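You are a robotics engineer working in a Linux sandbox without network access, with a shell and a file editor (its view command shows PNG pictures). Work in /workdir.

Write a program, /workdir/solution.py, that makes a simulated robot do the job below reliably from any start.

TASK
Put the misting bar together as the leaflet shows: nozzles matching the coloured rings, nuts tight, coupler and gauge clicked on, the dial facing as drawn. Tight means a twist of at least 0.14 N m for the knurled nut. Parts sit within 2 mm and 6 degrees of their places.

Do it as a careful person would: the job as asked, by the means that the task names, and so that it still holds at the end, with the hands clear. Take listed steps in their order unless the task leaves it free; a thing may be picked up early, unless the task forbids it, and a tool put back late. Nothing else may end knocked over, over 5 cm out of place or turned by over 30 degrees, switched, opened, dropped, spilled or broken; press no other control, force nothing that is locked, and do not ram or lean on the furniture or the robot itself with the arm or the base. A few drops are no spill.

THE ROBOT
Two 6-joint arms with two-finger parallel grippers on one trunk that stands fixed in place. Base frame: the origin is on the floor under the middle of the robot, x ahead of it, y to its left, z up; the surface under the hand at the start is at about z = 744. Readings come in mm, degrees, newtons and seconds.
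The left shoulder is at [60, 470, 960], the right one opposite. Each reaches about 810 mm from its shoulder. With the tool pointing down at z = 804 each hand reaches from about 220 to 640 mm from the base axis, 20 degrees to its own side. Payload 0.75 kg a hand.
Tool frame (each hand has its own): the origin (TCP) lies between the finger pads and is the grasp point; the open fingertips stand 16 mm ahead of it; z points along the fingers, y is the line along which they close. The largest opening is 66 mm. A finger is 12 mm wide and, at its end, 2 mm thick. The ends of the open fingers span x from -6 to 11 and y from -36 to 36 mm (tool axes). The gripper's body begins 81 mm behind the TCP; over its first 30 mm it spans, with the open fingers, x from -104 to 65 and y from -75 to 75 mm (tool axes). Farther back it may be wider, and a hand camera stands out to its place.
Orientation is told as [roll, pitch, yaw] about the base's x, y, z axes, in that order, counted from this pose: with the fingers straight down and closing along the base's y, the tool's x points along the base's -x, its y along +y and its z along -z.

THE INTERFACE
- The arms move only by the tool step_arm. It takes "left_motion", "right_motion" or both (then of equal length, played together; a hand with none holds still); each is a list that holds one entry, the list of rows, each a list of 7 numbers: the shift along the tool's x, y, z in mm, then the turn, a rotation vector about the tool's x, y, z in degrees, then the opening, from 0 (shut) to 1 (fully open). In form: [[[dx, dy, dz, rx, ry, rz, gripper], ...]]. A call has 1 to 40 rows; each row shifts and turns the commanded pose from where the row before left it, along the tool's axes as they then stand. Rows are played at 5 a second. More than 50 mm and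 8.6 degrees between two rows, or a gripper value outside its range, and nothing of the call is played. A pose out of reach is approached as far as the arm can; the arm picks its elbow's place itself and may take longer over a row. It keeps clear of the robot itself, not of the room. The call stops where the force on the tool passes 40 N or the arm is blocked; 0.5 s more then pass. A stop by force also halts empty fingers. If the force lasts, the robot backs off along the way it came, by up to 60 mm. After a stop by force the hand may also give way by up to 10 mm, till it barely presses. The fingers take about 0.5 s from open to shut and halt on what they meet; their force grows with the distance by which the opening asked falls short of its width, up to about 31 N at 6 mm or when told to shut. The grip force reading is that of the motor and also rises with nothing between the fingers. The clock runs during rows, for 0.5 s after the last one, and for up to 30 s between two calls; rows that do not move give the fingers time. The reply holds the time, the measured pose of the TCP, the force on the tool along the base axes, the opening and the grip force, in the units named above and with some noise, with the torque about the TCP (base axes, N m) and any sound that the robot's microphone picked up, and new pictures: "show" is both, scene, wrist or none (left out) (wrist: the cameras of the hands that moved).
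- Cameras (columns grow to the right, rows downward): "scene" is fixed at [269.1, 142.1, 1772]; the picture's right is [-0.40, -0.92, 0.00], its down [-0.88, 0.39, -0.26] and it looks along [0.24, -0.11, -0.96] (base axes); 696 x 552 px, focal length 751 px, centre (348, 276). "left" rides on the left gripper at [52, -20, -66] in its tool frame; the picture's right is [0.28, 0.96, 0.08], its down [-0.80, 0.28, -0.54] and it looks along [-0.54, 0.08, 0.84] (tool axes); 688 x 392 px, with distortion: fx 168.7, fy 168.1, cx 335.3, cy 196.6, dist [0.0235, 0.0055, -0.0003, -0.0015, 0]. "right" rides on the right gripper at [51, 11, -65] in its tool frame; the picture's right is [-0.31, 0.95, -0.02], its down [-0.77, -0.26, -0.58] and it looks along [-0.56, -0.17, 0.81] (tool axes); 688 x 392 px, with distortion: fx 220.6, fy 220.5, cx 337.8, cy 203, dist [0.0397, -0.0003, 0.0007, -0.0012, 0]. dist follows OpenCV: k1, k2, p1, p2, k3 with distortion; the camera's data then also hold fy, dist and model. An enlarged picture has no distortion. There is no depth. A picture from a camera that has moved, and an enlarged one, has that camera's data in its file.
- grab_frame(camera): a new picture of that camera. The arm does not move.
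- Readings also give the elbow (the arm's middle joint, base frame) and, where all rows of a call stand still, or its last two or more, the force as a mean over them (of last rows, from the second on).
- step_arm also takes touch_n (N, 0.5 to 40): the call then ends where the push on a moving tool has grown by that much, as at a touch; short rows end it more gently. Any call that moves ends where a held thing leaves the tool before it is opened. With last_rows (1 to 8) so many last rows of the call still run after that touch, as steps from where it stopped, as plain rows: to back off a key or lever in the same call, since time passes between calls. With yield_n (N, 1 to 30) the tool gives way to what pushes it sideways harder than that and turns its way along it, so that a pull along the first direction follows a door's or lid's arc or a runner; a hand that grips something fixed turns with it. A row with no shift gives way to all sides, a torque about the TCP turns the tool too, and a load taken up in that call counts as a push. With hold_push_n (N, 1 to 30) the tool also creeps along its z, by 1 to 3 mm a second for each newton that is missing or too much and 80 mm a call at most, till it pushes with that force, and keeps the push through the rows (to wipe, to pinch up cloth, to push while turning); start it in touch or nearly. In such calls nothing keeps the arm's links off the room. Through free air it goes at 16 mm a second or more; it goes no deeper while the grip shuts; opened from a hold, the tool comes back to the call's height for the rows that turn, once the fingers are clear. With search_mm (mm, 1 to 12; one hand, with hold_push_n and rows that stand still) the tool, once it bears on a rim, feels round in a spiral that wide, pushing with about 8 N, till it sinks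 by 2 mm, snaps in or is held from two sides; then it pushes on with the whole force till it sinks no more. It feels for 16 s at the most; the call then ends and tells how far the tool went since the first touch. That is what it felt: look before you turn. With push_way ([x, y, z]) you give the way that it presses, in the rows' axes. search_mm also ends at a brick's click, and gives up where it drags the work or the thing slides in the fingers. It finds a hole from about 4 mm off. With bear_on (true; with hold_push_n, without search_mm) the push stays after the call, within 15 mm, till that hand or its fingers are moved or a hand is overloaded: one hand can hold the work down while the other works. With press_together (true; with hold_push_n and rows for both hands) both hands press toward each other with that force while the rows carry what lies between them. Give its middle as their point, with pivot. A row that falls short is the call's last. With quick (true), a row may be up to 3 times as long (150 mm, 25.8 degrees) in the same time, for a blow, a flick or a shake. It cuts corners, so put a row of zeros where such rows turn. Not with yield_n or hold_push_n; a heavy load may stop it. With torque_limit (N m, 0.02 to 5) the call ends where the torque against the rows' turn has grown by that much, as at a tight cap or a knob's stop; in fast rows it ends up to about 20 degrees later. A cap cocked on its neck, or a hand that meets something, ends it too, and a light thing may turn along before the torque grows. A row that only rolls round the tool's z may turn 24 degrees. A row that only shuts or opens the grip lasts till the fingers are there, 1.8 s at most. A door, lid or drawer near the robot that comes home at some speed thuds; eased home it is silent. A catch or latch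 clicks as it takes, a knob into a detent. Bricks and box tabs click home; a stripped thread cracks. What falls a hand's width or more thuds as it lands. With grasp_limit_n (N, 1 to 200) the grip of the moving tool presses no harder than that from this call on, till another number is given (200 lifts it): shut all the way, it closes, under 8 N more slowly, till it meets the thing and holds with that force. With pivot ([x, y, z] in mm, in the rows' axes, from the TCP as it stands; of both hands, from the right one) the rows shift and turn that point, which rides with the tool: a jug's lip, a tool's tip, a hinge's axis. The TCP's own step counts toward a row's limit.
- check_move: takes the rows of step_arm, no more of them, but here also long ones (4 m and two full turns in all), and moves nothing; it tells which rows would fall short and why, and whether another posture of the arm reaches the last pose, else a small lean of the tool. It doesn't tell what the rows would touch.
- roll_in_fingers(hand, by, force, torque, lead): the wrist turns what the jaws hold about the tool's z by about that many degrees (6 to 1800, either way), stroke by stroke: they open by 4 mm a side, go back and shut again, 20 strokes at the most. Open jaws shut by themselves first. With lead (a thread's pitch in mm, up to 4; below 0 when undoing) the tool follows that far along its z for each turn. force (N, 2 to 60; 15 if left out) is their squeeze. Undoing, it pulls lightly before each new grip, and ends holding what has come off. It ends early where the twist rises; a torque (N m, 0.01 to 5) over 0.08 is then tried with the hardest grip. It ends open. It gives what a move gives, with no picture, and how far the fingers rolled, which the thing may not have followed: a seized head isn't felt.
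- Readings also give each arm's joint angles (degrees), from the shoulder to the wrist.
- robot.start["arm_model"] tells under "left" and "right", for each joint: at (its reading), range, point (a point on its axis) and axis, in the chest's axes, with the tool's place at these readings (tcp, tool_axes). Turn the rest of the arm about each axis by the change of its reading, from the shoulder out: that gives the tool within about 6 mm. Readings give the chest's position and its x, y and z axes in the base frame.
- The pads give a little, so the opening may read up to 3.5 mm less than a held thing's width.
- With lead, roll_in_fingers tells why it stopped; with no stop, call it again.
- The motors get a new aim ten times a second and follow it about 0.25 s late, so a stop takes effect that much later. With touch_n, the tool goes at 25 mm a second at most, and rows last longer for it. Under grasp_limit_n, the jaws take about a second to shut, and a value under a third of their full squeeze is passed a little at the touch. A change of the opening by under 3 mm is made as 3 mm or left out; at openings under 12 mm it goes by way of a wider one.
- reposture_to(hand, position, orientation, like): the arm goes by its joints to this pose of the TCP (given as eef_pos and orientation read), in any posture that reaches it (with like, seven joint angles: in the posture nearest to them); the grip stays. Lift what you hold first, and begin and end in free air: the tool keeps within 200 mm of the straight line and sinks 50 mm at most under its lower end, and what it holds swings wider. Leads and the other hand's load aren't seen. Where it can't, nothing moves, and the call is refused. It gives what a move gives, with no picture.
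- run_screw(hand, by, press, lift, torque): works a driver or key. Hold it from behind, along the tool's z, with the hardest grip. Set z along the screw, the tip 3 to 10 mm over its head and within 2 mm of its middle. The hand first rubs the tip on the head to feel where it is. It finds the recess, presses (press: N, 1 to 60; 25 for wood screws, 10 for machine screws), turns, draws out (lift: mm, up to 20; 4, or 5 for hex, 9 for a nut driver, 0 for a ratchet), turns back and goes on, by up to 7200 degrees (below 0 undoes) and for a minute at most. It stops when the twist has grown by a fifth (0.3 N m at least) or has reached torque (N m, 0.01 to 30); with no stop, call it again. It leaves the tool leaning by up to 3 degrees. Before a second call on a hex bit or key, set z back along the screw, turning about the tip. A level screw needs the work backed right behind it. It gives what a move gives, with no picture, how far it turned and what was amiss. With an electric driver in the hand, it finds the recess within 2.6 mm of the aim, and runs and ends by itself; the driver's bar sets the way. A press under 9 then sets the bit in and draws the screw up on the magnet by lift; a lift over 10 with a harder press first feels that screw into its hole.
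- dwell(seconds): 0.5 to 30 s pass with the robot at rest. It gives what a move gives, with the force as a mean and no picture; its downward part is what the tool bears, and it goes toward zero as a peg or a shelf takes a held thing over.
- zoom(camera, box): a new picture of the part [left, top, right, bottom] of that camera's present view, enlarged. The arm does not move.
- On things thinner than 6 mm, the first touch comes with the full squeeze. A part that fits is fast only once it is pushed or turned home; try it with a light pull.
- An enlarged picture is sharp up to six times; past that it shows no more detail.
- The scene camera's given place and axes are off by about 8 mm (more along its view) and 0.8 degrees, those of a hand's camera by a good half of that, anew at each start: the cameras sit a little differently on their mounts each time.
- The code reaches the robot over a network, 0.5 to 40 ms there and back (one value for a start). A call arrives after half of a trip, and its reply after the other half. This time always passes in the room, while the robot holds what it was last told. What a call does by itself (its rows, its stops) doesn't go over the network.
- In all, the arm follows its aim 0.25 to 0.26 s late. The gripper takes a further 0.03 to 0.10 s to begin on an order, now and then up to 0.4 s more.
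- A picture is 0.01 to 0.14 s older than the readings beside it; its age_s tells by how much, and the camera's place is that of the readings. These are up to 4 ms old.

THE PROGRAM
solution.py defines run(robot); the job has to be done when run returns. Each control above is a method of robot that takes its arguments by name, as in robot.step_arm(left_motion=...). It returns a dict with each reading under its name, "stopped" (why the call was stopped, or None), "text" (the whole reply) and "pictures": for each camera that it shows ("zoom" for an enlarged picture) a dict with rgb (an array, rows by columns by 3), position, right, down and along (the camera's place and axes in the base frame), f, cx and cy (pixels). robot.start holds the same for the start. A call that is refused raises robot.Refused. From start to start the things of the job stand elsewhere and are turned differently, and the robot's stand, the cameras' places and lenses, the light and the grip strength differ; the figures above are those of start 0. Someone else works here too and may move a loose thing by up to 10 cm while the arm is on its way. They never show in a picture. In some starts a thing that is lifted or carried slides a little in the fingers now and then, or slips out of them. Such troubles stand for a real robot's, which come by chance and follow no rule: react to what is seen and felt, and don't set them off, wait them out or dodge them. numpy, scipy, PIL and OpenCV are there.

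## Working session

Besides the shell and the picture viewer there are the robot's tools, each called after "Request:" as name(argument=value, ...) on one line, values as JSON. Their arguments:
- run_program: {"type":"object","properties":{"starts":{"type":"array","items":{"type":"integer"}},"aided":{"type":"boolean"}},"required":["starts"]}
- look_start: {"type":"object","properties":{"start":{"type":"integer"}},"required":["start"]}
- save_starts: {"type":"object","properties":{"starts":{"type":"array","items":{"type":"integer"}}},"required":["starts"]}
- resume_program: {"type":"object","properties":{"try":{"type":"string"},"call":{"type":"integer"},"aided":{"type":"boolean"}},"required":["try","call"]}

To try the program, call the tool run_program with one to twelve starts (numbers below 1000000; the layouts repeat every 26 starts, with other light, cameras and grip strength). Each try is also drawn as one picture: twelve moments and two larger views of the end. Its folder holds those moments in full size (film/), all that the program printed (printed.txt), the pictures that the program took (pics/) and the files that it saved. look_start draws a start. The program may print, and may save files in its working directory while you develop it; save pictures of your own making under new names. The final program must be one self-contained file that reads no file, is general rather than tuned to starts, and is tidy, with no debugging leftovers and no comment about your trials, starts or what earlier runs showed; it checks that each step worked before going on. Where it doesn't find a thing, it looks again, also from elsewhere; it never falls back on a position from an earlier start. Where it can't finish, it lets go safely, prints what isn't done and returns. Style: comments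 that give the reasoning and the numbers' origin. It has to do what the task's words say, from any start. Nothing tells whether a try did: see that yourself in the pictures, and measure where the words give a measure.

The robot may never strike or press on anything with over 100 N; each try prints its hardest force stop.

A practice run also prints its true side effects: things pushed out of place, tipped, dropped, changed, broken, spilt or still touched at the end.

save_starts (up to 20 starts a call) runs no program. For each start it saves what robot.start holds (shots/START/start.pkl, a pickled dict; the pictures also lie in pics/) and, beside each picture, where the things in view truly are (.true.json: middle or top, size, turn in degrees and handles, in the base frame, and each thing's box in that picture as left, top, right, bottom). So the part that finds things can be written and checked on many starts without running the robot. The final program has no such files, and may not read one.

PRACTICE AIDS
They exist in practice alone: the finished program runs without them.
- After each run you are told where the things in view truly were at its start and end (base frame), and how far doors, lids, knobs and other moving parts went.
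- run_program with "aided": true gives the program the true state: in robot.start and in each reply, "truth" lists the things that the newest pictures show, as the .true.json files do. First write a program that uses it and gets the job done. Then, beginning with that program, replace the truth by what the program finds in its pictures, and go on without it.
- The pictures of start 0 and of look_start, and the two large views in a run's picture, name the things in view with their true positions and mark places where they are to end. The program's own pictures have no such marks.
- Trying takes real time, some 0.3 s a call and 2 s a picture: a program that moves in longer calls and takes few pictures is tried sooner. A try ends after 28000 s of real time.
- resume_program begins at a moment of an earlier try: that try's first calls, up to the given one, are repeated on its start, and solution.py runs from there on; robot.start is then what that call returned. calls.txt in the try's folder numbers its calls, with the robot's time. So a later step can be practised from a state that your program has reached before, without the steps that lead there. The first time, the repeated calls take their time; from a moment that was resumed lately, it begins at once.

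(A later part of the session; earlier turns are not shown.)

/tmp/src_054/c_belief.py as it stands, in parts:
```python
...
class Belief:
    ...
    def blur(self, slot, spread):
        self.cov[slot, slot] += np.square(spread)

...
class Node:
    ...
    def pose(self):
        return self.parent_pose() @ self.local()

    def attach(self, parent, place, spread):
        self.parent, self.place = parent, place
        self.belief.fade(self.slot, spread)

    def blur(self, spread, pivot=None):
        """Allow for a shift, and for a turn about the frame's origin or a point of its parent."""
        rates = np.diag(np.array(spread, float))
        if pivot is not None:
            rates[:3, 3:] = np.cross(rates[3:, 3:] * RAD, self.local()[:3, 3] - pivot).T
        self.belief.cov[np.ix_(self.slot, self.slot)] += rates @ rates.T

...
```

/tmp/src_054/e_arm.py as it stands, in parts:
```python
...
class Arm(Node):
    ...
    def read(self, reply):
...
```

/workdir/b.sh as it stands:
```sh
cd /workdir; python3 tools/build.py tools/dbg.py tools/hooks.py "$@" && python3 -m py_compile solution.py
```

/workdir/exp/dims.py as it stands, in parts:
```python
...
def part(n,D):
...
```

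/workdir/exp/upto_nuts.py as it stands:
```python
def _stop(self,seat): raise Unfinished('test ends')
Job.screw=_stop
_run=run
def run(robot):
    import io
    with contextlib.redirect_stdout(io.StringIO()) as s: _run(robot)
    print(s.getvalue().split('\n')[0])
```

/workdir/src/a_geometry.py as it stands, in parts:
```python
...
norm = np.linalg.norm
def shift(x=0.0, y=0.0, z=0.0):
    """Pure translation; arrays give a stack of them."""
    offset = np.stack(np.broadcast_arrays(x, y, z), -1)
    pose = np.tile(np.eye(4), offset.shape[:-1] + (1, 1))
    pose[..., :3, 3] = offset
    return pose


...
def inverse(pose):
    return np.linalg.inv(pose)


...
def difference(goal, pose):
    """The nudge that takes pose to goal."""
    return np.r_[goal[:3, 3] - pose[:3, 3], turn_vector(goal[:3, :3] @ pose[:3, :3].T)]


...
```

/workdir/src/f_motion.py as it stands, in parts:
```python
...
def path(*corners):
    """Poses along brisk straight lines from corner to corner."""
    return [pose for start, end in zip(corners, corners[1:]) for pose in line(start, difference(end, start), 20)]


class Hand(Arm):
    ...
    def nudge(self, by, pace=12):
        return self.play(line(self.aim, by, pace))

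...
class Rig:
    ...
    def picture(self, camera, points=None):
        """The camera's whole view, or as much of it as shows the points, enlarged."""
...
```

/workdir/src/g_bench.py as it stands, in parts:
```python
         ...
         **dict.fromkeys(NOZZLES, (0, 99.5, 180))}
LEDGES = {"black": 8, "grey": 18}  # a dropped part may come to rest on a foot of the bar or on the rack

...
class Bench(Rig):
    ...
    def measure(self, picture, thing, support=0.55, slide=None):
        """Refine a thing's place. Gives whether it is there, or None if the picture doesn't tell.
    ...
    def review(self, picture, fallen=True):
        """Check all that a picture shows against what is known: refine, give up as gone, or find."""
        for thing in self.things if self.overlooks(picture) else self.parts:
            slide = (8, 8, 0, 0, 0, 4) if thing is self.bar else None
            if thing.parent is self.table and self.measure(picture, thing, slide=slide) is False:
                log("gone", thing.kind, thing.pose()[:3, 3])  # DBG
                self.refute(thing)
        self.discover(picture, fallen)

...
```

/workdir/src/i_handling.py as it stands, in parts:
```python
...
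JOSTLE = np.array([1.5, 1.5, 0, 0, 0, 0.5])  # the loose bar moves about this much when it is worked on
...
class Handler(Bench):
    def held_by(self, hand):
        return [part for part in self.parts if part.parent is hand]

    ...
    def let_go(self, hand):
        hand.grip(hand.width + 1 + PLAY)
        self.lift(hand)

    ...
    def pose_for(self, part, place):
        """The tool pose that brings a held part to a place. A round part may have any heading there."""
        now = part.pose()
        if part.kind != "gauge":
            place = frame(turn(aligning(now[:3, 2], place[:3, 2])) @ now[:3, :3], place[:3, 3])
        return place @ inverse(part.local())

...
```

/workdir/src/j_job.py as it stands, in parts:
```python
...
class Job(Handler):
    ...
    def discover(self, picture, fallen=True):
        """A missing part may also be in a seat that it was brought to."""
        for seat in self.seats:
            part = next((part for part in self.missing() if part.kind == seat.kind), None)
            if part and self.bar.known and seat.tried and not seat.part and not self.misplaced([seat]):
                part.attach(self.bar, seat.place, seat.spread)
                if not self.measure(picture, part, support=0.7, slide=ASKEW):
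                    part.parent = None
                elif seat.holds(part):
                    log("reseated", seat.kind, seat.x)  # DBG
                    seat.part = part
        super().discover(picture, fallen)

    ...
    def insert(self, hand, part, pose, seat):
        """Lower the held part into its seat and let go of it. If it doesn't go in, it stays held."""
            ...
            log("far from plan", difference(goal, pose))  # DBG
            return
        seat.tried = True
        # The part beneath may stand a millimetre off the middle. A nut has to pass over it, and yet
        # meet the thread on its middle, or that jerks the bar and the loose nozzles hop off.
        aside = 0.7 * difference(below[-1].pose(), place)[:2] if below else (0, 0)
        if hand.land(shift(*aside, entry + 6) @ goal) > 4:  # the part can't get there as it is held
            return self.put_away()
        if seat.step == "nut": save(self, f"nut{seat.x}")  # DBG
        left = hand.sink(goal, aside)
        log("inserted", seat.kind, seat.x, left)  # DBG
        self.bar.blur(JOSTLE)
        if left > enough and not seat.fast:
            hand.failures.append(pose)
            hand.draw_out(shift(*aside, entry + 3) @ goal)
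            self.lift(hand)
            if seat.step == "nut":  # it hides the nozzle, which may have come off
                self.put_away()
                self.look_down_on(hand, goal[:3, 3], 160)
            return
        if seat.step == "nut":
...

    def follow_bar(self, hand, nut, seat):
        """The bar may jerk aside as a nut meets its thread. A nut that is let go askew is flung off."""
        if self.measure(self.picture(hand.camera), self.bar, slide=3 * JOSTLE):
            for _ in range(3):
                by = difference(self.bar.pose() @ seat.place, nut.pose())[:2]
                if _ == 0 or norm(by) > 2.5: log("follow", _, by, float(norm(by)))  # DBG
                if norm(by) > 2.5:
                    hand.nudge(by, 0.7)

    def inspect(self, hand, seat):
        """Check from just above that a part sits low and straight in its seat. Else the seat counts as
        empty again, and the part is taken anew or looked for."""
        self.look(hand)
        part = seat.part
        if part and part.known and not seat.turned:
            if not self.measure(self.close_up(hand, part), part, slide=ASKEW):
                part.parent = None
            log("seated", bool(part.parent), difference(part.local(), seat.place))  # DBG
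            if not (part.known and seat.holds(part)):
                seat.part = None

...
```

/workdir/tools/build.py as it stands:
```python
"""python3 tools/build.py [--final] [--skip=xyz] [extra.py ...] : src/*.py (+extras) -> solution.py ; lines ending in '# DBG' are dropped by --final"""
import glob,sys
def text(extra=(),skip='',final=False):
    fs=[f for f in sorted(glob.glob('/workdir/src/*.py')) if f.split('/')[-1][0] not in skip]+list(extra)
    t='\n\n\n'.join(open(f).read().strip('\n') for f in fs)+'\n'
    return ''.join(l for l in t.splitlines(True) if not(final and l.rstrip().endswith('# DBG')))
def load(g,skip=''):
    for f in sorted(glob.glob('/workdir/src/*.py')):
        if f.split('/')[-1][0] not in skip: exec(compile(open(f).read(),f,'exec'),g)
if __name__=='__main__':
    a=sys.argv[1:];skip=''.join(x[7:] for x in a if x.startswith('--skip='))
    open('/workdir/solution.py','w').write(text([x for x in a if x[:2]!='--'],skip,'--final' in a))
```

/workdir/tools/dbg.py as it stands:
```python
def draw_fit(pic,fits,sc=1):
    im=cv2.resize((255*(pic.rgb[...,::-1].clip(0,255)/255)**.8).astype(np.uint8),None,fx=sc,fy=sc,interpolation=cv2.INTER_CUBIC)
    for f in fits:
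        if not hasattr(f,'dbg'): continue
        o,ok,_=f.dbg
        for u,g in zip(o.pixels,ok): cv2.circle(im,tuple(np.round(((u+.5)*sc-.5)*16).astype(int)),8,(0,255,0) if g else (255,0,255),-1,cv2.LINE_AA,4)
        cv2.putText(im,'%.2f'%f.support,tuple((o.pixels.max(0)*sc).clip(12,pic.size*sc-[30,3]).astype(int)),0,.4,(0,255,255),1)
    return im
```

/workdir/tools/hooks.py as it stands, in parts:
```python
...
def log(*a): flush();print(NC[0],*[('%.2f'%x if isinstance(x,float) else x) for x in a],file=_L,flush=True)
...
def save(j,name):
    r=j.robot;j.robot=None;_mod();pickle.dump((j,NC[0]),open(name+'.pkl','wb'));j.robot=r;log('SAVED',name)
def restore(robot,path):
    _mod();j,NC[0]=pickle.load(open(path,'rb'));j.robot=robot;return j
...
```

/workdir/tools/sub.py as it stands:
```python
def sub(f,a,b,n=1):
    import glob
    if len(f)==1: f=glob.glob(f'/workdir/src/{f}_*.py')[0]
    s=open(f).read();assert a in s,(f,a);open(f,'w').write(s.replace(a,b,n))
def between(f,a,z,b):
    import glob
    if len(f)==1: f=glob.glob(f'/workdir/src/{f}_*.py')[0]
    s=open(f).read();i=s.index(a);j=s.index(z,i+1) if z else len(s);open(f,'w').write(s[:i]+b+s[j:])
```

Request:
run_program(starts=[2075,2065,1086,1049,1091,2038,2033,2005])

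```text
start 2075: the program crashed; ended at 593 s after 323 calls; force stops 0; side effects: mb tip4 on the floor; picture: runs/084_start2075/film.png
truly, at the start (base frame, mm): misting bar middle [533.0, 31.0, 772.0], turned -90.0 degrees; strainer middle [333.0, 232.0, 758.0], turned -135.0 degrees; red nozzle middle [371.0, -309.0, 749.0], turned -114.0 degrees; strainer middle [329.0, 119.0, 758.0], turned 13.0 degrees; yellow nozzle middle [382.0, -406.0, 749.0], turned 134.0 degrees; strainer middle [477.0, 323.0, 758.0], turned -11.0 degrees; green nozzle middle [341.0, 196.0, 749.0], turned -104.0 degrees; strainer middle [604.0, 79.0, 758.0], turned 85.0 degrees; green nozzle middle [385.0, -53.0, 749.0], turned -171.0 degrees; strainer middle [443.0, 326.0, 758.0], turned 154.0 degrees; yellow nozzle middle [614.0, -169.0, 749.0], turned 137.0 degrees; knurled nut middle [401.0, -361.0, 750.0], turned 54.0 degrees; knurled nut middle [444.0, 15.0, 750.0], turned -92.0 degrees; knurled nut middle [368.0, -269.0, 750.0], turned 13.0 degrees; knurled nut middle [329.0, -237.0, 750.0], turned -14.0 degrees; knurled nut middle [536.0, -233.0, 750.0], turned -32.0 degrees
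truly, at the end (base frame, mm): misting bar middle [510.0, -9.0, 782.0], turned -65.0 degrees; strainer middle [485.0, 44.0, 815.0], turned 147.0 degrees; red nozzle middle [288.0, 130.0, 747.0], turned -162.0 degrees; strainer middle [562.0, -119.0, 803.0], turned -29.0 degrees; yellow nozzle middle [654.0, -37.0, 749.0], turned -152.0 degrees; strainer middle [460.0, 96.0, 818.0], turned 16.0 degrees; green nozzle middle [495.0, 186.0, 747.0], turned 175.0 degrees; strainer middle [537.0, -65.0, 807.0], turned 116.0 degrees; green nozzle middle [588.0, 228.0, 747.0], turned -176.0 degrees; strainer middle [511.0, -11.0, 811.0], turned 132.0 degrees; knurled nut middle [401.0, -361.0, 750.0], turned 54.0 degrees; knurled nut middle [366.0, -11.0, 750.0], turned -44.0 degrees; knurled nut middle [368.0, -269.0, 750.0], turned 13.0 degrees; knurled nut middle [329.0, -237.0, 750.0], turned -14.0 degrees; knurled nut middle [536.0, -233.0, 750.0], turned -32.0 degrees; hose coupler middle [316.0, -158.0, 753.0], turned 175.0 degrees
Traceback (most recent call last):
  File "solution.py", line 2164, in run
    with contextlib.redirect_stdout(io.StringIO()) as s: _run(robot)
                                                         ~~~~^^^^^^^
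  File "solution.py", line 2114, in run
    job.work()
    ~~~~~~~~^^
  File "solution.py", line 2090, in work
    self.advance(seats)
    ~~~~~~~~~~~~^^^^^^^
  File "solution.py", line 2069, in advance
    self.bring(empty)
    ~~~~~~~~~~^^^^^^^
  File "solution.py", line 1933, in bring
    self.insert(leg.hand, leg.part, leg.end, leg.seat)
    ~~~~~~~~~~~^^^^^^^^^^^^^^^^^^^^^^^^^^^^^^^^^^^^^^^
  File "solution.py", line 1887, in insert
    self.follow_bar(hand, part, seat)
    ~~~~~~~~~~~~~~~^^^^^^^^^^^^^^^^^^
  File "solution.py", line 1896, in follow_bar
    if self.measure(self.picture(hand.camera), self.bar, slide=3 * JOSTLE):
       ~~~~~~~~~~~~^^^^^^^^^^^^^^^^^^^^^^^^^^^^^^^^^^^^^^^^^^^^^^^^^^^^^^^
  File "solution.py", line 1058, in measure
    if slide and fit.support < 0.88:
       ^^^^^
ValueError: The truth value of an array with more than one element is ambiguous. Use a.any() or a.all()

start 2065: the program crashed; ended at 558 s after 320 calls; force stops 0; side effects: none; picture: runs/084_start2065/film.png
truly, at the start (base frame, mm): misting bar middle [514.0, -76.0, 768.0], turned -102.0 degrees; strainer middle [354.0, -57.0, 754.0], turned 24.0 degrees; red nozzle middle [567.0, -302.0, 745.0], turned -141.0 degrees; strainer middle [412.0, 229.0, 754.0], turned 36.0 degrees; yellow nozzle middle [297.0, 68.0, 745.0], turned -52.0 degrees; strainer middle [589.0, 180.0, 754.0], turned 89.0 degrees; green nozzle middle [563.0, -474.0, 745.0], turned 28.0 degrees; strainer middle [651.0, 171.0, 754.0], turned 57.0 degrees; green nozzle middle [330.0, -311.0, 745.0], turned 101.0 degrees; strainer middle [323.0, 105.0, 754.0], turned -120.0 degrees; yellow nozzle middle [641.0, -345.0, 745.0], turned 180.0 degrees; knurled nut middle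 [393.0, -184.0, 747.0], turned 138.0 degrees; knurled nut middle [474.0, 173.0, 747.0], turned 124.0 degrees; knurled nut middle [406.0, -250.0, 747.0], turned -125.0 degrees; knurled nut middle [411.0, -548.0, 747.0], turned 171.0 degrees; knurled nut middle [451.0, -387.0, 747.0], turned 104.0 degrees
truly, at the end (base frame, mm): misting bar middle [509.0, -84.0, 768.0], turned -102.0 degrees; strainer middle [497.0, -142.0, 796.0], turned -59.0 degrees; red nozzle middle [533.0, 33.0, 818.0], turned -129.0 degrees; strainer middle [533.0, 33.0, 796.0], turned -9.0 degrees; yellow nozzle middle [522.0, -25.0, 818.0], turned -78.0 degrees; strainer middle [510.0, -84.0, 796.0], turned 125.0 degrees; green nozzle middle [496.0, -142.0, 818.0], turned -66.0 degrees; strainer middle [522.0, -25.0, 796.0], turned 47.0 degrees; green nozzle middle [553.0, -74.0, 744.0], turned -3.0 degrees; strainer middle [486.0, -202.0, 796.0], turned 106.0 degrees; yellow nozzle middle [542.0, -358.0, 744.0], turned 34.0 degrees; knurled nut middle [393.0, -184.0, 747.0], turned 138.0 degrees; knurled nut middle [474.0, 173.0, 747.0], turned 124.0 degrees; knurled nut middle [316.0, -49.0, 747.0], turned -134.0 degrees; knurled nut middle [411.0, -548.0, 747.0], turned 171.0 degrees; knurled nut middle [451.0, -387.0, 747.0], turned 104.0 degrees
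Traceback (most recent call last):
  File "solution.py", line 2164, in run
    with contextlib.redirect_stdout(io.StringIO()) as s: _run(robot)
                                                         ~~~~^^^^^^^
  File "solution.py", line 2114, in run
    job.work()
    ~~~~~~~~^^
  File "solution.py", line 2090, in work
    self.advance(seats)
    ~~~~~~~~~~~~^^^^^^^
  File "solution.py", line 2069, in advance
    self.bring(empty)
    ~~~~~~~~~~^^^^^^^
  File "solution.py", line 1933, in bring
    self.insert(leg.hand, leg.part, leg.end, leg.seat)
    ~~~~~~~~~~~^^^^^^^^^^^^^^^^^^^^^^^^^^^^^^^^^^^^^^^
  File "solution.py", line 1887, in insert
    self.follow_bar(hand, part, seat)
    ~~~~~~~~~~~~~~~^^^^^^^^^^^^^^^^^^
  File "solution.py", line 1896, in follow_bar
    if self.measure(self.picture(hand.camera), self.bar, slide=3 * JOSTLE):
       ~~~~~~~~~~~~^^^^^^^^^^^^^^^^^^^^^^^^^^^^^^^^^^^^^^^^^^^^^^^^^^^^^^^
  File "solution.py", line 1058, in measure
    if slide and fit.support < 0.88:
       ^^^^^
ValueError: The truth value of an array with more than one element is ambiguous. Use a.any() or a.all()

start 1086: the program crashed; ended at 608 s after 332 calls; force stops 0; side effects: none; picture: runs/084_start1086/film.png
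truly, at the start (base frame, mm): misting bar middle [522.0, -7.0, 769.0], turned -82.0 degrees; strainer middle [417.0, -38.0, 755.0], turned 10.0 degrees; red nozzle middle [308.0, -6.0, 746.0], turned 89.0 degrees; strainer middle [246.0, 290.0, 755.0], turned -58.0 degrees; yellow nozzle middle [426.0, 53.0, 746.0], turned 63.0 degrees; strainer middle [662.0, 275.0, 755.0], turned -40.0 degrees; green nozzle middle [308.0, 47.0, 746.0], turned 72.0 degrees; strainer middle [531.0, 298.0, 755.0], turned 45.0 degrees; green nozzle middle [315.0, -65.0, 746.0], turned 16.0 degrees; strainer middle [272.0, 191.0, 755.0], turned -90.0 degrees; yellow nozzle middle [631.0, -50.0, 746.0], turned 11.0 degrees; knurled nut middle [383.0, -210.0, 747.0], turned -14.0 degrees; knurled nut middle [427.0, -402.0, 747.0], turned 108.0 degrees; knurled nut middle [300.0, -263.0, 747.0], turned 82.0 degrees; knurled nut middle [304.0, 124.0, 747.0], turned 29.0 degrees; knurled nut middle [406.0, -326.0, 747.0], turned -8.0 degrees
truly, at the end (base frame, mm): misting bar middle [497.0, -17.0, 769.0], turned -85.0 degrees; strainer middle [502.0, -77.0, 797.0], turned 11.0 degrees; red nozzle middle [487.0, 102.0, 819.0], turned 38.0 degrees; strainer middle [491.0, 42.0, 797.0], turned 26.0 degrees; yellow nozzle middle [491.0, 42.0, 819.0], turned 17.0 degrees; strainer middle [497.0, -18.0, 797.0], turned -83.0 degrees; green nozzle middle [497.0, -18.0, 819.0], turned 107.0 degrees; strainer middle [487.0, 102.0, 797.0], turned -40.0 degrees; green nozzle middle [503.0, -77.0, 819.0], turned 43.0 degrees; strainer middle [508.0, -136.0, 797.0], turned 144.0 degrees; yellow nozzle middle [507.0, -136.0, 819.0], turned -49.0 degrees; knurled nut middle [383.0, -210.0,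 747.0], turned -14.0 degrees; knurled nut middle [427.0, -402.0, 747.0], turned 108.0 degrees; knurled nut middle [308.0, -36.0, 747.0], turned -70.0 degrees; knurled nut middle [304.0, 124.0, 747.0], turned 29.0 degrees; knurled nut middle [406.0, -326.0, 747.0], turned -8.0 degrees
Traceback (most recent call last):
  File "solution.py", line 2164, in run
    with contextlib.redirect_stdout(io.StringIO()) as s: _run(robot)
                                                         ~~~~^^^^^^^
  File "solution.py", line 2114, in run
    job.work()
    ~~~~~~~~^^
  File "solution.py", line 2090, in work
    self.advance(seats)
    ~~~~~~~~~~~~^^^^^^^
  File "solution.py", line 2069, in advance
    self.bring(empty)
    ~~~~~~~~~~^^^^^^^
  File "solution.py", line 1933, in bring
    self.insert(leg.hand, leg.part, leg.end, leg.seat)
    ~~~~~~~~~~~^^^^^^^^^^^^^^^^^^^^^^^^^^^^^^^^^^^^^^^
  File "solution.py", line 1887, in insert
    self.follow_bar(hand, part, seat)
    ~~~~~~~~~~~~~~~^^^^^^^^^^^^^^^^^^
  File "solution.py", line 1896, in follow_bar
    if self.measure(self.picture(hand.camera), self.bar, slide=3 * JOSTLE):
       ~~~~~~~~~~~~^^^^^^^^^^^^^^^^^^^^^^^^^^^^^^^^^^^^^^^^^^^^^^^^^^^^^^^
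  File "solution.py", line 1058, in measure
    if slide and fit.support < 0.88:
       ^^^^^
ValueError: The truth value of an array with more than one element is ambiguous. Use a.any() or a.all()

start 1049: the program crashed; ended at 514 s after 296 calls; force stops 0; side effects: none; picture: runs/084_start1049/film.png
truly, at the start (base frame, mm): misting bar middle [543.0, 248.0, 770.0], turned -94.0 degrees; strainer middle [368.0, 403.0, 757.0], turned -1.0 degrees; red nozzle middle [405.0, 198.0, 748.0], turned 145.0 degrees; strainer middle [393.0, 245.0, 757.0], turned -38.0 degrees; yellow nozzle middle [322.0, 231.0, 748.0], turned 8.0 degrees; strainer middle [624.0, 320.0, 757.0], turned 140.0 degrees; green nozzle middle [645.0, 60.0, 748.0], turned 99.0 degrees; strainer middle [636.0, 251.0, 757.0], turned 95.0 degrees; green nozzle middle [447.0, 183.0, 748.0], turned -19.0 degrees; strainer middle [467.0, 326.0, 757.0], turned -84.0 degrees; yellow nozzle middle [350.0, 356.0, 748.0], turned 152.0 degrees; knurled nut middle [419.0, 3.0, 749.0], turned -93.0 degrees; knurled nut middle [404.0, -93.0, 749.0], turned -2.0 degrees; knurled nut middle [503.0, -97.0, 749.0], turned 4.0 degrees; knurled nut middle [368.0, 68.0, 749.0], turned -72.0 degrees; knurled nut middle [271.0, 3.0, 749.0], turned 149.0 degrees
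truly, at the end (base frame, mm): misting bar middle [537.0, 241.0, 770.0], turned -91.0 degrees; strainer middle [540.0, 362.0, 799.0], turned -63.0 degrees; red nozzle middle [508.0, 336.0, 746.0], turned -168.0 degrees; strainer middle [538.0, 302.0, 799.0], turned -123.0 degrees; yellow nozzle middle [461.0, 215.0, 746.0], turned -90.0 degrees; strainer middle [535.0, 122.0, 799.0], turned 122.0 degrees; green nozzle middle [563.0, 182.0, 746.0], turned 163.0 degrees; strainer middle [536.0, 181.0, 799.0], turned 46.0 degrees; green nozzle middle [471.0, 336.0, 746.0], turned -9.0 degrees; strainer middle [537.0, 240.0, 799.0], turned 178.0 degrees; yellow nozzle middle [535.0, 123.0, 821.0], turned 56.0 degrees; knurled nut middle [419.0, 3.0, 749.0], turned -93.0 degrees; knurled nut middle [404.0, -93.0, 749.0], turned -2.0 degrees; knurled nut middle [503.0, -97.0, 749.0], turned 4.0 degrees; knurled nut middle [368.0, 68.0, 749.0], turned -72.0 degrees; knurled nut middle [294.0, 8.0, 749.0], turned 139.0 degrees
Traceback (most recent call last):
  File "solution.py", line 2164, in run
    with contextlib.redirect_stdout(io.StringIO()) as s: _run(robot)
                                                         ~~~~^^^^^^^
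  File "solution.py", line 2114, in run
    job.work()
    ~~~~~~~~^^
  File "solution.py", line 2090, in work
    self.advance(seats)
    ~~~~~~~~~~~~^^^^^^^
  File "solution.py", line 2069, in advance
    self.bring(empty)
    ~~~~~~~~~~^^^^^^^
  File "solution.py", line 1933, in bring
    self.insert(leg.hand, leg.part, leg.end, leg.seat)
    ~~~~~~~~~~~^^^^^^^^^^^^^^^^^^^^^^^^^^^^^^^^^^^^^^^
  File "solution.py", line 1887, in insert
    self.follow_bar(hand, part, seat)
    ~~~~~~~~~~~~~~~^^^^^^^^^^^^^^^^^^
  File "solution.py", line 1896, in follow_bar
    if self.measure(self.picture(hand.camera), self.bar, slide=3 * JOSTLE):
       ~~~~~~~~~~~~^^^^^^^^^^^^^^^^^^^^^^^^^^^^^^^^^^^^^^^^^^^^^^^^^^^^^^^
  File "solution.py", line 1058, in measure
    if slide and fit.support < 0.88:
       ^^^^^
ValueError: The truth value of an array with more than one element is ambiguous. Use a.any() or a.all()

start 1091: the program crashed; ended at 570 s after 309 calls; force stops 0; side effects: mb tip3 on the floor; picture: runs/084_start1091/film.png
truly, at the start (base frame, mm): misting bar middle [525.0, 39.0, 782.0], turned -95.0 degrees; strainer middle [477.0, 300.0, 768.0], turned -19.0 degrees; red nozzle middle [617.0, 26.0, 759.0], turned 134.0 degrees; strainer middle [446.0, 197.0, 768.0], turned -108.0 degrees; yellow nozzle middle [296.0, -191.0, 759.0], turned 97.0 degrees; strainer middle [389.0, -86.0, 768.0], turned -96.0 degrees; green nozzle middle [303.0, 232.0, 759.0], turned -59.0 degrees; strainer middle [599.0, 300.0, 768.0], turned -42.0 degrees; green nozzle middle [357.0, -406.0, 759.0], turned -43.0 degrees; strainer middle [410.0, -171.0, 768.0], turned 153.0 degrees; yellow nozzle middle [319.0, -250.0, 759.0], turned 140.0 degrees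; knurled nut middle [405.0, 24.0, 760.0], turned 173.0 degrees; knurled nut middle [306.0, 310.0, 760.0], turned 139.0 degrees; knurled nut middle [356.0, -115.0, 760.0], turned 138.0 degrees; knurled nut middle [448.0, -243.0, 760.0], turned -73.0 degrees; knurled nut middle [426.0, -70.0, 760.0], turned 173.0 degrees
truly, at the end (base frame, mm): misting bar middle [382.0, -111.0, 782.0], turned -64.0 degrees; strainer middle [355.0, -57.0, 810.0], turned -49.0 degrees; red nozzle middle [330.0, -3.0, 832.0], turned 96.0 degrees; yellow nozzle middle [428.0, -143.0, 757.0], turned -108.0 degrees; strainer middle [434.0, -219.0, 810.0], turned -82.0 degrees; strainer middle [381.0, -111.0, 810.0], turned -57.0 degrees; strainer middle [407.0, -166.0, 810.0], turned -145.0 degrees; yellow nozzle middle [253.0, -308.0, 757.0], turned -26.0 degrees; knurled nut middle [405.0, 24.0, 760.0], turned 173.0 degrees; knurled nut middle [329.0, -3.0, 824.0], turned -133.0 degrees; knurled nut middle [346.0, -121.0, 760.0], turned 131.0 degrees; knurled nut middle [453.0, -351.0, 760.0], turned -50.0 degrees; knurled nut middle [428.0, -65.0, 760.0], turned -179.0 degrees; hose coupler middle [412.0, 349.0, 763.0], turned -148.0 degrees; pressure gauge middle [554.0, -209.0, 762.0], turned 100.0 degrees; strainer holder middle [392.0, 185.0, 760.0], turned -92.0 degrees
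Traceback (most recent call last):
  File "solution.py", line 2164, in run
    with contextlib.redirect_stdout(io.StringIO()) as s: _run(robot)
                                                         ~~~~^^^^^^^
  File "solution.py", line 2114, in run
    job.work()
    ~~~~~~~~^^
  File "solution.py", line 2090, in work
    self.advance(seats)
    ~~~~~~~~~~~~^^^^^^^
  File "solution.py", line 2069, in advance
    self.bring(empty)
    ~~~~~~~~~~^^^^^^^
  File "solution.py", line 1933, in bring
    self.insert(leg.hand, leg.part, leg.end, leg.seat)
    ~~~~~~~~~~~^^^^^^^^^^^^^^^^^^^^^^^^^^^^^^^^^^^^^^^
  File "solution.py", line 1887, in insert
    self.follow_bar(hand, part, seat)
    ~~~~~~~~~~~~~~~^^^^^^^^^^^^^^^^^^
  File "solution.py", line 1896, in follow_bar
    if self.measure(self.picture(hand.camera), self.bar, slide=3 * JOSTLE):
       ~~~~~~~~~~~~^^^^^^^^^^^^^^^^^^^^^^^^^^^^^^^^^^^^^^^^^^^^^^^^^^^^^^^
  File "solution.py", line 1058, in measure
    if slide and fit.support < 0.88:
       ^^^^^
ValueError: The truth value of an array with more than one element is ambiguous. Use a.any() or a.all()

start 2038: the program crashed; ended at 535 s after 308 calls; force stops 0; side effects: none; picture: runs/084_start2038/film.png
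truly, at the start (base frame, mm): misting bar middle [501.0, 208.0, 767.0], turned -97.0 degrees; strainer middle [573.0, 99.0, 754.0], turned 158.0 degrees; red nozzle middle [411.0, -71.0, 745.0], turned 128.0 degrees; strainer middle [619.0, 327.0, 754.0], turned 74.0 degrees; yellow nozzle middle [450.0, -170.0, 745.0], turned 69.0 degrees; strainer middle [331.0, 328.0, 754.0], turned 169.0 degrees; green nozzle middle [394.0, 93.0, 745.0], turned 121.0 degrees; strainer middle [498.0, 518.0, 754.0], turned 32.0 degrees; green nozzle middle [382.0, 60.0, 745.0], turned 146.0 degrees; strainer middle [305.0, 258.0, 754.0], turned 143.0 degrees; yellow nozzle middle [337.0, 124.0, 745.0], turned -100.0 degrees; knurled nut middle [380.0, -177.0, 746.0], turned 16.0 degrees; knurled nut middle [596.0, 62.0, 746.0], turned -87.0 degrees; knurled nut middle [278.0, 18.0, 746.0], turned 29.0 degrees; knurled nut middle [596.0, 268.0, 746.0], turned -73.0 degrees; knurled nut middle [582.0, 407.0, 746.0], turned -84.0 degrees
truly, at the end (base frame, mm): misting bar middle [489.0, 210.0, 767.0], turned -94.0 degrees; strainer middle [490.0, 210.0, 796.0], turned 119.0 degrees; red nozzle middle [363.0, 137.0, 743.0], turned -173.0 degrees; strainer middle [481.0, 91.0, 796.0], turned -7.0 degrees; yellow nozzle middle [667.0, 175.0, 743.0], turned -33.0 degrees; strainer middle [494.0, 271.0, 796.0], turned 56.0 degrees; green nozzle middle [562.0, 212.0, 743.0], turned -93.0 degrees; strainer middle [485.0, 150.0, 796.0], turned -49.0 degrees; green nozzle middle [613.0, 164.0, 743.0], turned 155.0 degrees; strainer middle [498.0, 330.0, 796.0], turned 23.0 degrees; yellow nozzle middle [458.0, 232.0, 745.0], turned -38.0 degrees; knurled nut middle [380.0, -177.0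, 746.0], turned 16.0 degrees; knurled nut middle [596.0, 62.0, 746.0], turned -87.0 degrees; knurled nut middle [311.0, 24.0, 746.0], turned 22.0 degrees; knurled nut middle [596.0, 268.0, 746.0], turned -73.0 degrees; knurled nut middle [582.0, 407.0, 746.0], turned -84.0 degrees
Traceback (most recent call last):
  File "solution.py", line 2164, in run
    with contextlib.redirect_stdout(io.StringIO()) as s: _run(robot)
                                                         ~~~~^^^^^^^
  File "solution.py", line 2114, in run
    job.work()
    ~~~~~~~~^^
  File "solution.py", line 2090, in work
    self.advance(seats)
    ~~~~~~~~~~~~^^^^^^^
  File "solution.py", line 2069, in advance
    self.bring(empty)
    ~~~~~~~~~~^^^^^^^
  File "solution.py", line 1933, in bring
    self.insert(leg.hand, leg.part, leg.end, leg.seat)
    ~~~~~~~~~~~^^^^^^^^^^^^^^^^^^^^^^^^^^^^^^^^^^^^^^^
  File "solution.py", line 1887, in insert
    self.follow_bar(hand, part, seat)
    ~~~~~~~~~~~~~~~^^^^^^^^^^^^^^^^^^
  File "solution.py", line 1896, in follow_bar
    if self.measure(self.picture(hand.camera), self.bar, slide=3 * JOSTLE):
       ~~~~~~~~~~~~^^^^^^^^^^^^^^^^^^^^^^^^^^^^^^^^^^^^^^^^^^^^^^^^^^^^^^^
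  File "solution.py", line 1058, in measure
    if slide and fit.support < 0.88:
       ^^^^^
ValueError: The truth value of an array with more than one element is ambiguous. Use a.any() or a.all()

start 2033: the program crashed; ended at 560 s after 317 calls; force stops 0; side effects: none; picture: runs/084_start2033/film.png
truly, at the start (base frame, mm): misting bar middle [461.0, -73.0, 773.0], turned -76.0 degrees; strainer middle [262.0, -420.0, 760.0], turned 51.0 degrees; red nozzle middle [385.0, 166.0, 751.0], turned -58.0 degrees; strainer middle [340.0, 318.0, 760.0], turned -128.0 degrees; yellow nozzle middle [563.0, -168.0, 751.0], turned -11.0 degrees; strainer middle [344.0, 266.0, 760.0], turned 20.0 degrees; green nozzle middle [621.0, -358.0, 751.0], turned -124.0 degrees; strainer middle [302.0, -260.0, 760.0], turned 51.0 degrees; green nozzle middle [259.0, 130.0, 751.0], turned 161.0 degrees; strainer middle [549.0, -134.0, 760.0], turned -81.0 degrees; yellow nozzle middle [352.0, -245.0, 751.0], turned -155.0 degrees; knurled nut middle [537.0, -442.0, 752.0], turned -165.0 degrees; knurled nut middle [562.0, -307.0, 752.0], turned 147.0 degrees; knurled nut middle [377.0, -160.0, 752.0], turned 128.0 degrees; knurled nut middle [422.0, -370.0, 752.0], turned 63.0 degrees; knurled nut middle [283.0, -113.0, 752.0], turned -71.0 degrees
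truly, at the end (base frame, mm): misting bar middle [458.0, -77.0, 773.0], turned -77.0 degrees; red nozzle middle [432.0, 40.0, 824.0], turned -17.0 degrees; strainer middle [444.0, -18.0, 802.0], turned 99.0 degrees; yellow nozzle middle [444.0, -19.0, 824.0], turned 48.0 degrees; strainer middle [432.0, 40.0, 802.0], turned -90.0 degrees; green nozzle middle [471.0, -136.0, 824.0], turned 86.0 degrees; strainer middle [471.0, -136.0, 802.0], turned -26.0 degrees; green nozzle middle [458.0, -77.0, 824.0], turned 33.0 degrees; strainer middle [458.0, -77.0, 802.0], turned -170.0 degrees; yellow nozzle middle [485.0, -194.0, 824.0], turned 127.0 degrees; knurled nut middle [537.0, -442.0, 752.0], turned -165.0 degrees; knurled nut middle [562.0, -307.0, 752.0], turned 147.0 degrees; knurled nut middle [385.0, -113.0, 752.0], turned 129.0 degrees; knurled nut middle [422.0, -370.0, 752.0], turned 63.0 degrees; knurled nut middle [283.0, -113.0, 752.0], turned -71.0 degrees; hose coupler middle [603.0, -418.0, 754.0], turned 12.0 degrees
Traceback (most recent call last):
  File "solution.py", line 2164, in run
    with contextlib.redirect_stdout(io.StringIO()) as s: _run(robot)
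                                                         ~~~~^^^^^^^
  File "solution.py", line 2114, in run
    job.work()
    ~~~~~~~~^^
  File "solution.py", line 2090, in work
    self.advance(seats)
    ~~~~~~~~~~~~^^^^^^^
  File "solution.py", line 2069, in advance
    self.bring(empty)
    ~~~~~~~~~~^^^^^^^
  File "solution.py", line 1933, in bring
    self.insert(leg.hand, leg.part, leg.end, leg.seat)
    ~~~~~~~~~~~^^^^^^^^^^^^^^^^^^^^^^^^^^^^^^^^^^^^^^^
  File "solution.py", line 1887, in insert
    self.follow_bar(hand, part, seat)
    ~~~~~~~~~~~~~~~^^^^^^^^^^^^^^^^^^
  File "solution.py", line 1896, in follow_bar
    if self.measure(self.picture(hand.camera), self.bar, slide=3 * JOSTLE):
       ~~~~~~~~~~~~^^^^^^^^^^^^^^^^^^^^^^^^^^^^^^^^^^^^^^^^^^^^^^^^^^^^^^^
  File "solution.py", line 1058, in measure
    if slide and fit.support < 0.88:
       ^^^^^
ValueError: The truth value of an array with more than one element is ambiguous. Use a.any() or a.all()

start 2005: the program crashed; ended at 624 s after 333 calls; force stops 0; side effects: none; picture: runs/084_start2005/film.png
truly, at the start (base frame, mm): misting bar middle [488.0, 32.0, 780.0], turned -101.0 degrees; strainer middle [504.0, 403.0, 766.0], turned -138.0 degrees; red nozzle middle [610.0, -326.0, 757.0], turned 64.0 degrees; strainer middle [389.0, -161.0, 766.0], turned 14.0 degrees; yellow nozzle middle [298.0, 55.0, 757.0], turned 169.0 degrees; strainer middle [592.0, 144.0, 766.0], turned -129.0 degrees; green nozzle middle [268.0, 20.0, 757.0], turned 4.0 degrees; strainer middle [569.0, -69.0, 766.0], turned -141.0 degrees; green nozzle middle [294.0, 213.0, 757.0], turned 82.0 degrees; strainer middle [297.0, -93.0, 766.0], turned 96.0 degrees; yellow nozzle middle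 [400.0, -299.0, 757.0], turned 118.0 degrees; knurled nut middle [412.0, 53.0, 758.0], turned 57.0 degrees; knurled nut middle [488.0, -377.0, 758.0], turned -164.0 degrees; knurled nut middle [317.0, -355.0, 758.0], turned -149.0 degrees; knurled nut middle [515.0, -274.0, 758.0], turned -161.0 degrees; knurled nut middle [306.0, -21.0, 758.0], turned 72.0 degrees
truly, at the end (base frame, mm): misting bar middle [488.0, 35.0, 780.0], turned -101.0 degrees; strainer middle [499.0, 94.0, 808.0], turned 105.0 degrees; strainer middle [476.0, -24.0, 808.0], turned 25.0 degrees; yellow nozzle middle [499.0, 95.0, 830.0], turned 146.0 degrees; green nozzle middle [476.0, -24.0, 830.0], turned -36.0 degrees; strainer middle [465.0, -82.0, 808.0], turned 150.0 degrees; green nozzle middle [487.0, 35.0, 830.0], turned 4.0 degrees; strainer middle [487.0, 34.0, 808.0], turned 133.0 degrees; yellow nozzle middle [464.0, -82.0, 830.0], turned 111.0 degrees; knurled nut middle [400.0, 53.0, 758.0], turned 53.0 degrees; knurled nut middle [488.0, -377.0, 758.0], turned -164.0 degrees; knurled nut middle [317.0, -355.0, 758.0], turned -149.0 degrees; knurled nut middle [515.0, -274.0, 758.0], turned -161.0 degrees; knurled nut middle [306.0, -21.0, 758.0], turned 72.0 degrees; hose coupler middle [610.0, -129.0, 761.0], turned 143.0 degrees; pressure gauge middle [375.0, -25.0, 760.0], turned -103.0 degrees
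Traceback (most recent call last):
  File "solution.py", line 2164, in run
    with contextlib.redirect_stdout(io.StringIO()) as s: _run(robot)
                                                         ~~~~^^^^^^^
  File "solution.py", line 2114, in run
    job.work()
    ~~~~~~~~^^
  File "solution.py", line 2090, in work
    self.advance(seats)
    ~~~~~~~~~~~~^^^^^^^
  File "solution.py", line 2069, in advance
    self.bring(empty)
    ~~~~~~~~~~^^^^^^^
  File "solution.py", line 1933, in bring
    self.insert(leg.hand, leg.part, leg.end, leg.seat)
    ~~~~~~~~~~~^^^^^^^^^^^^^^^^^^^^^^^^^^^^^^^^^^^^^^^
  File "solution.py", line 1887, in insert
    self.follow_bar(hand, part, seat)
    ~~~~~~~~~~~~~~~^^^^^^^^^^^^^^^^^^
  File "solution.py", line 1896, in follow_bar
    if self.measure(self.picture(hand.camera), self.bar, slide=3 * JOSTLE):
       ~~~~~~~~~~~~^^^^^^^^^^^^^^^^^^^^^^^^^^^^^^^^^^^^^^^^^^^^^^^^^^^^^^^
  File "solution.py", line 1058, in measure
    if slide and fit.support < 0.88:
       ^^^^^
ValueError: The truth value of an array with more than one element is ambiguous. Use a.any() or a.all()
```

```bash
cd /workdir && cp keep/final_077.py solution.py; for d in runs/084_*; do echo $d $(grep -h -B1 "follow" $d/log.txt | grep -v '^--' | awk '/see/{printf "%s ",$4} /follow/{printf "%s:%s | ",$3,$NF}'); grep -h "unseated\|BLOCKED\|PULL\|ROOM" $d/log.txt | cut -c1-120; done
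```

```text
runs/084_start1049
runs/084_start1086
241 ROOM a yellow nozzle is out of reach 7.03 [-40.   0.]
runs/084_start1091
245 ROOM a red nozzle is out of reach 6.95 [-40.   0.]
runs/084_start2005
runs/084_start2033
runs/084_start2038
runs/084_start2065
runs/084_start2075
312 unseated strainer -60
312 unseated strainer 0
312 unseated strainer 60
312 unseated green nozzle 0
312 unseated green nozzle 60
```

```bash
cd /workdir && python3 - <<'E'
import sys;sys.path.insert(0,'tools')
from sub import *
sub('j','''        if seat.step == "nut":
            self.follow_bar(hand, part, seat)
        part.attach(self.bar, seat.place, seat.spread)
        seat.part = part
''','''        part.attach(self.bar, seat.place, seat.spread)
        seat.part = part
        if seat.step == "nut":
            self.follow_bar(hand, inverse(self.bar.pose()) @ goal)
''')
between('j','    def follow_bar(','    def inspect(','''    def follow_bar(self, hand, hold):
        """The bar may jerk aside as a nut meets its thread, and a nut that is let go askew is flung off.
        So first bring the hand back to the place that it should have on the bar."""
        if self.measure(self.picture(hand.camera), self.bar, slide=BAR_SLIDE):
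            for _ in range(3):
                by = difference(self.bar.pose() @ hold, hand.pose())[:2]
                if _ == 0 or norm(by) > 2.5: log("follow", _, by, float(norm(by)))  # DBG
                if norm(by) > 2.5:
                    hand.nudge(by, 0.7)

''')
sub('g','''            slide = (8, 8, 0, 0, 0, 4) if thing is self.bar else None''','''            slide = BAR_SLIDE if thing is self.bar else None''')
sub('g','''LEDGES = {''','''BAR_SLIDE = (8, 8, 0, 0, 0, 4)  # the bar stands loose, and may shift so much between two looks
LEDGES = {''')
E
bash b.sh exp/upto_nuts.py
```

```text
(no output)
```

Request:
run_program(starts=[2075])

```text
start 2075: the program ran to its end; ended at 761 s after 429 calls; force stops 0; side effects: none; picture: runs/085_start2075/film.png
truly, at the start (base frame, mm): misting bar middle [533.0, 31.0, 772.0], turned -90.0 degrees; strainer middle [333.0, 232.0, 758.0], turned -135.0 degrees; red nozzle middle [371.0, -309.0, 749.0], turned -114.0 degrees; strainer middle [329.0, 119.0, 758.0], turned 13.0 degrees; yellow nozzle middle [382.0, -406.0, 749.0], turned 134.0 degrees; strainer middle [477.0, 323.0, 758.0], turned -11.0 degrees; green nozzle middle [341.0, 196.0, 749.0], turned -104.0 degrees; strainer middle [604.0, 79.0, 758.0], turned 85.0 degrees; green nozzle middle [385.0, -53.0, 749.0], turned -171.0 degrees; strainer middle [443.0, 326.0, 758.0], turned 154.0 degrees; yellow nozzle middle [614.0, -169.0, 749.0], turned 137.0 degrees; knurled nut middle [401.0, -361.0, 750.0], turned 54.0 degrees; knurled nut middle [444.0, 15.0, 750.0], turned -92.0 degrees; knurled nut middle [368.0, -269.0, 750.0], turned 13.0 degrees; knurled nut middle [329.0, -237.0, 750.0], turned -14.0 degrees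; knurled nut middle [536.0, -233.0, 750.0], turned -32.0 degrees
truly, at the end (base frame, mm): misting bar middle [534.0, 30.0, 772.0], turned -90.0 degrees; strainer middle [534.0, 90.0, 800.0], turned 127.0 degrees; red nozzle middle [534.0, 150.0, 822.0], turned -96.0 degrees; strainer middle [533.0, -90.0, 800.0], turned -66.0 degrees; yellow nozzle middle [533.0, -90.0, 822.0], turned 57.0 degrees; green nozzle middle [533.0, 29.0, 822.0], turned -152.0 degrees; strainer middle [533.0, -30.0, 800.0], turned 111.0 degrees; green nozzle middle [534.0, -30.0, 822.0], turned -132.0 degrees; strainer middle [533.0, 30.0, 800.0], turned 84.0 degrees; yellow nozzle middle [534.0, 90.0, 822.0], turned 86.0 degrees; knurled nut middle [533.0, -90.0, 814.0], turned 0.0 degrees; knurled nut middle [534.0, 150.0, 814.0], turned -134.0 degrees; knurled nut middle [534.0, 30.0, 814.0], turned -30.0 degrees; knurled nut middle [533.0, -30.0, 814.0], turned -75.0 degrees; knurled nut middle [534.0, 90.0, 814.0], turned -33.0 degrees; hose coupler middle [316.0, -158.0, 753.0], turned 175.0 degrees
Stopped: test ends.
```

```bash
cd /workdir && cp keep/final_077.py solution.py; cat > fol.sh <<'E'
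for d in runs/$1_*; do echo ${d#runs/} $(grep -h -A3 "inserted nut" $d/log.txt | awk '/inserted/{n=1;printf "| "} /see/&&n{printf "%s ",$4;n=0} /follow/{printf "%s:%s ",$3,$NF}'); grep -h "unseated\|BLOCKED\|PULL\|ROOM" $d/log.txt | cut -c1-120; done; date
E
bash fol.sh 085
```

```text
085_start2075 | bar0.90/557 0:0.09 | bar0.94/567 0:0.84 | bar0.99/395 0:0.19 | bar0.97/502 0:0.65 | bar0.96/525 0:0.11
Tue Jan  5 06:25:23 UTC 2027
```

```bash
cd /workdir && cat > exp/x23.py <<'E'
def run(robot):
    j=restore(robot,'/workdir/runs/085_start2075/nut-60.pkl')
    h=j.hands[1];part=j.held_by(h)[0];seat=j.seats[11]
    for x in j.hands: x.read(robot.start);x.aim=x.reading.copy()
    j.bar.place=shift(-3,3.3)@j.bar.place
    goal=j.pose_for(part,j.bar.pose()@seat.place);print(difference(goal,h.pose()))
    j.bar.blur(JOSTLE);part.attach(j.bar,seat.place,seat.spread);seat.part=part
    j.follow_bar(h,inverse(j.bar.pose())@goal);j.let_go(h);j.inspect(h,seat)
    print(open('log.txt').read())
E
bash b.sh exp/x23.py
```

```text
(no output)
```

Request:
resume_program(try="077_start2075", call=428)

```text
start 2075: the program ran to its end; ended at 768 s after 7 calls; force stops 0; side effects: none; picture: runs/086_start2075/film.png
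truly, at the start (base frame, mm): misting bar middle [533.0, 31.0, 772.0], turned -90.0 degrees; strainer middle [333.0, 232.0, 758.0], turned -135.0 degrees; red nozzle middle [371.0, -309.0, 749.0], turned -114.0 degrees; strainer middle [329.0, 119.0, 758.0], turned 13.0 degrees; yellow nozzle middle [382.0, -406.0, 749.0], turned 134.0 degrees; strainer middle [477.0, 323.0, 758.0], turned -11.0 degrees; green nozzle middle [341.0, 196.0, 749.0], turned -104.0 degrees; strainer middle [604.0, 79.0, 758.0], turned 85.0 degrees; green nozzle middle [385.0, -53.0, 749.0], turned -171.0 degrees; strainer middle [443.0, 326.0, 758.0], turned 154.0 degrees; yellow nozzle middle [614.0, -169.0, 749.0], turned 137.0 degrees; knurled nut middle [401.0, -361.0, 750.0], turned 54.0 degrees; knurled nut middle [444.0, 15.0, 750.0], turned -92.0 degrees; knurled nut middle [368.0, -269.0, 750.0], turned 13.0 degrees; knurled nut middle [329.0, -237.0, 750.0], turned -14.0 degrees; knurled nut middle [536.0, -233.0, 750.0], turned -32.0 degrees
truly, at the end (base frame, mm): misting bar middle [528.0, 31.0, 772.0], turned -90.0 degrees; red nozzle middle [528.0, 151.0, 822.0], turned 161.0 degrees; yellow nozzle middle [528.0, -89.0, 822.0], turned 26.0 degrees; green nozzle middle [528.0, 31.0, 822.0], turned 171.0 degrees; yellow nozzle middle [528.0, 91.0, 822.0], turned 94.0 degrees; knurled nut middle [528.0, -89.0, 814.0], turned 22.0 degrees; knurled nut middle [527.0, 151.0, 814.0], turned -123.0 degrees; knurled nut middle [528.0, 31.0, 814.0], turned -18.0 degrees; knurled nut middle [528.0, -29.0, 814.0], turned -64.0 degrees; knurled nut middle [527.0, 91.0, 814.0], turned -36.0 degrees; hose coupler middle [316.0, -158.0, 753.0], turned 175.0 degrees; pressure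 gauge middle [694.0, -306.0, 752.0], turned -78.0 degrees; strainer holder middle [408.0, 189.0, 750.0], turned -94.0 degrees; leaflet middle [779.0, 50.0, 872.0], turned -93.0 degrees
[-0.2  0.8 -0.5  1.4 -1.9 -0. ]
415   see right bar0.95/482
415 follow 0 [-4.5 -0.9] 4.54
416 follow 1 [-4.2 -0.3] 4.25
420   see right bar0.99/440 lea0.81/119 rac0.71/87
421   see right nut1.00/100
421 seated True [ 0.2  0.1  0.3  0.2 -0.   0. ]
```

```bash
cd /workdir && cp keep/final_077.py solution.py
```

```text
(no output)
```

```bash
cd /workdir && python3 - <<'E'
import sys;sys.path.insert(0,'tools')
from sub import *
sub('j','''        if seat.step == "nut": save(self, f"nut{seat.x}")  # DBG
''','')
E
python3 tools/build.py --final && python3 tools/lint.py; diff keep/final_077.py solution.py; cp solution.py keep/final_087.py
```

```text
undefined z top
undefined colour top
undefined name top
undefined rgb top
2088 lines
939a940
> BAR_SLIDE = (8, 8, 0, 0, 0, 4)  # the bar stands loose, and may shift so much between two looks
1188c1189
<             slide = (8, 8, 0, 0, 0, 4) if thing is self.bar else None
---
>             slide = BAR_SLIDE if thing is self.bar else None
1861a1863,1864
>         if seat.step == "nut":
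>             self.follow_bar(hand, inverse(self.bar.pose()) @ goal)
1864a1868,1876
> 
>     def follow_bar(self, hand, hold):
>         """The bar may jerk aside as a nut meets its thread, and a nut that is let go askew is flung off.
>         So first bring the hand back to the place that it should have on the bar."""
>         if self.measure(self.picture(hand.camera), self.bar, slide=BAR_SLIDE):
>             for _ in range(3):
>                 by = difference(self.bar.pose() @ hold, hand.pose())[:2]
>                 if norm(by) > 2.5:
>                     hand.nudge(by, 0.7)
```

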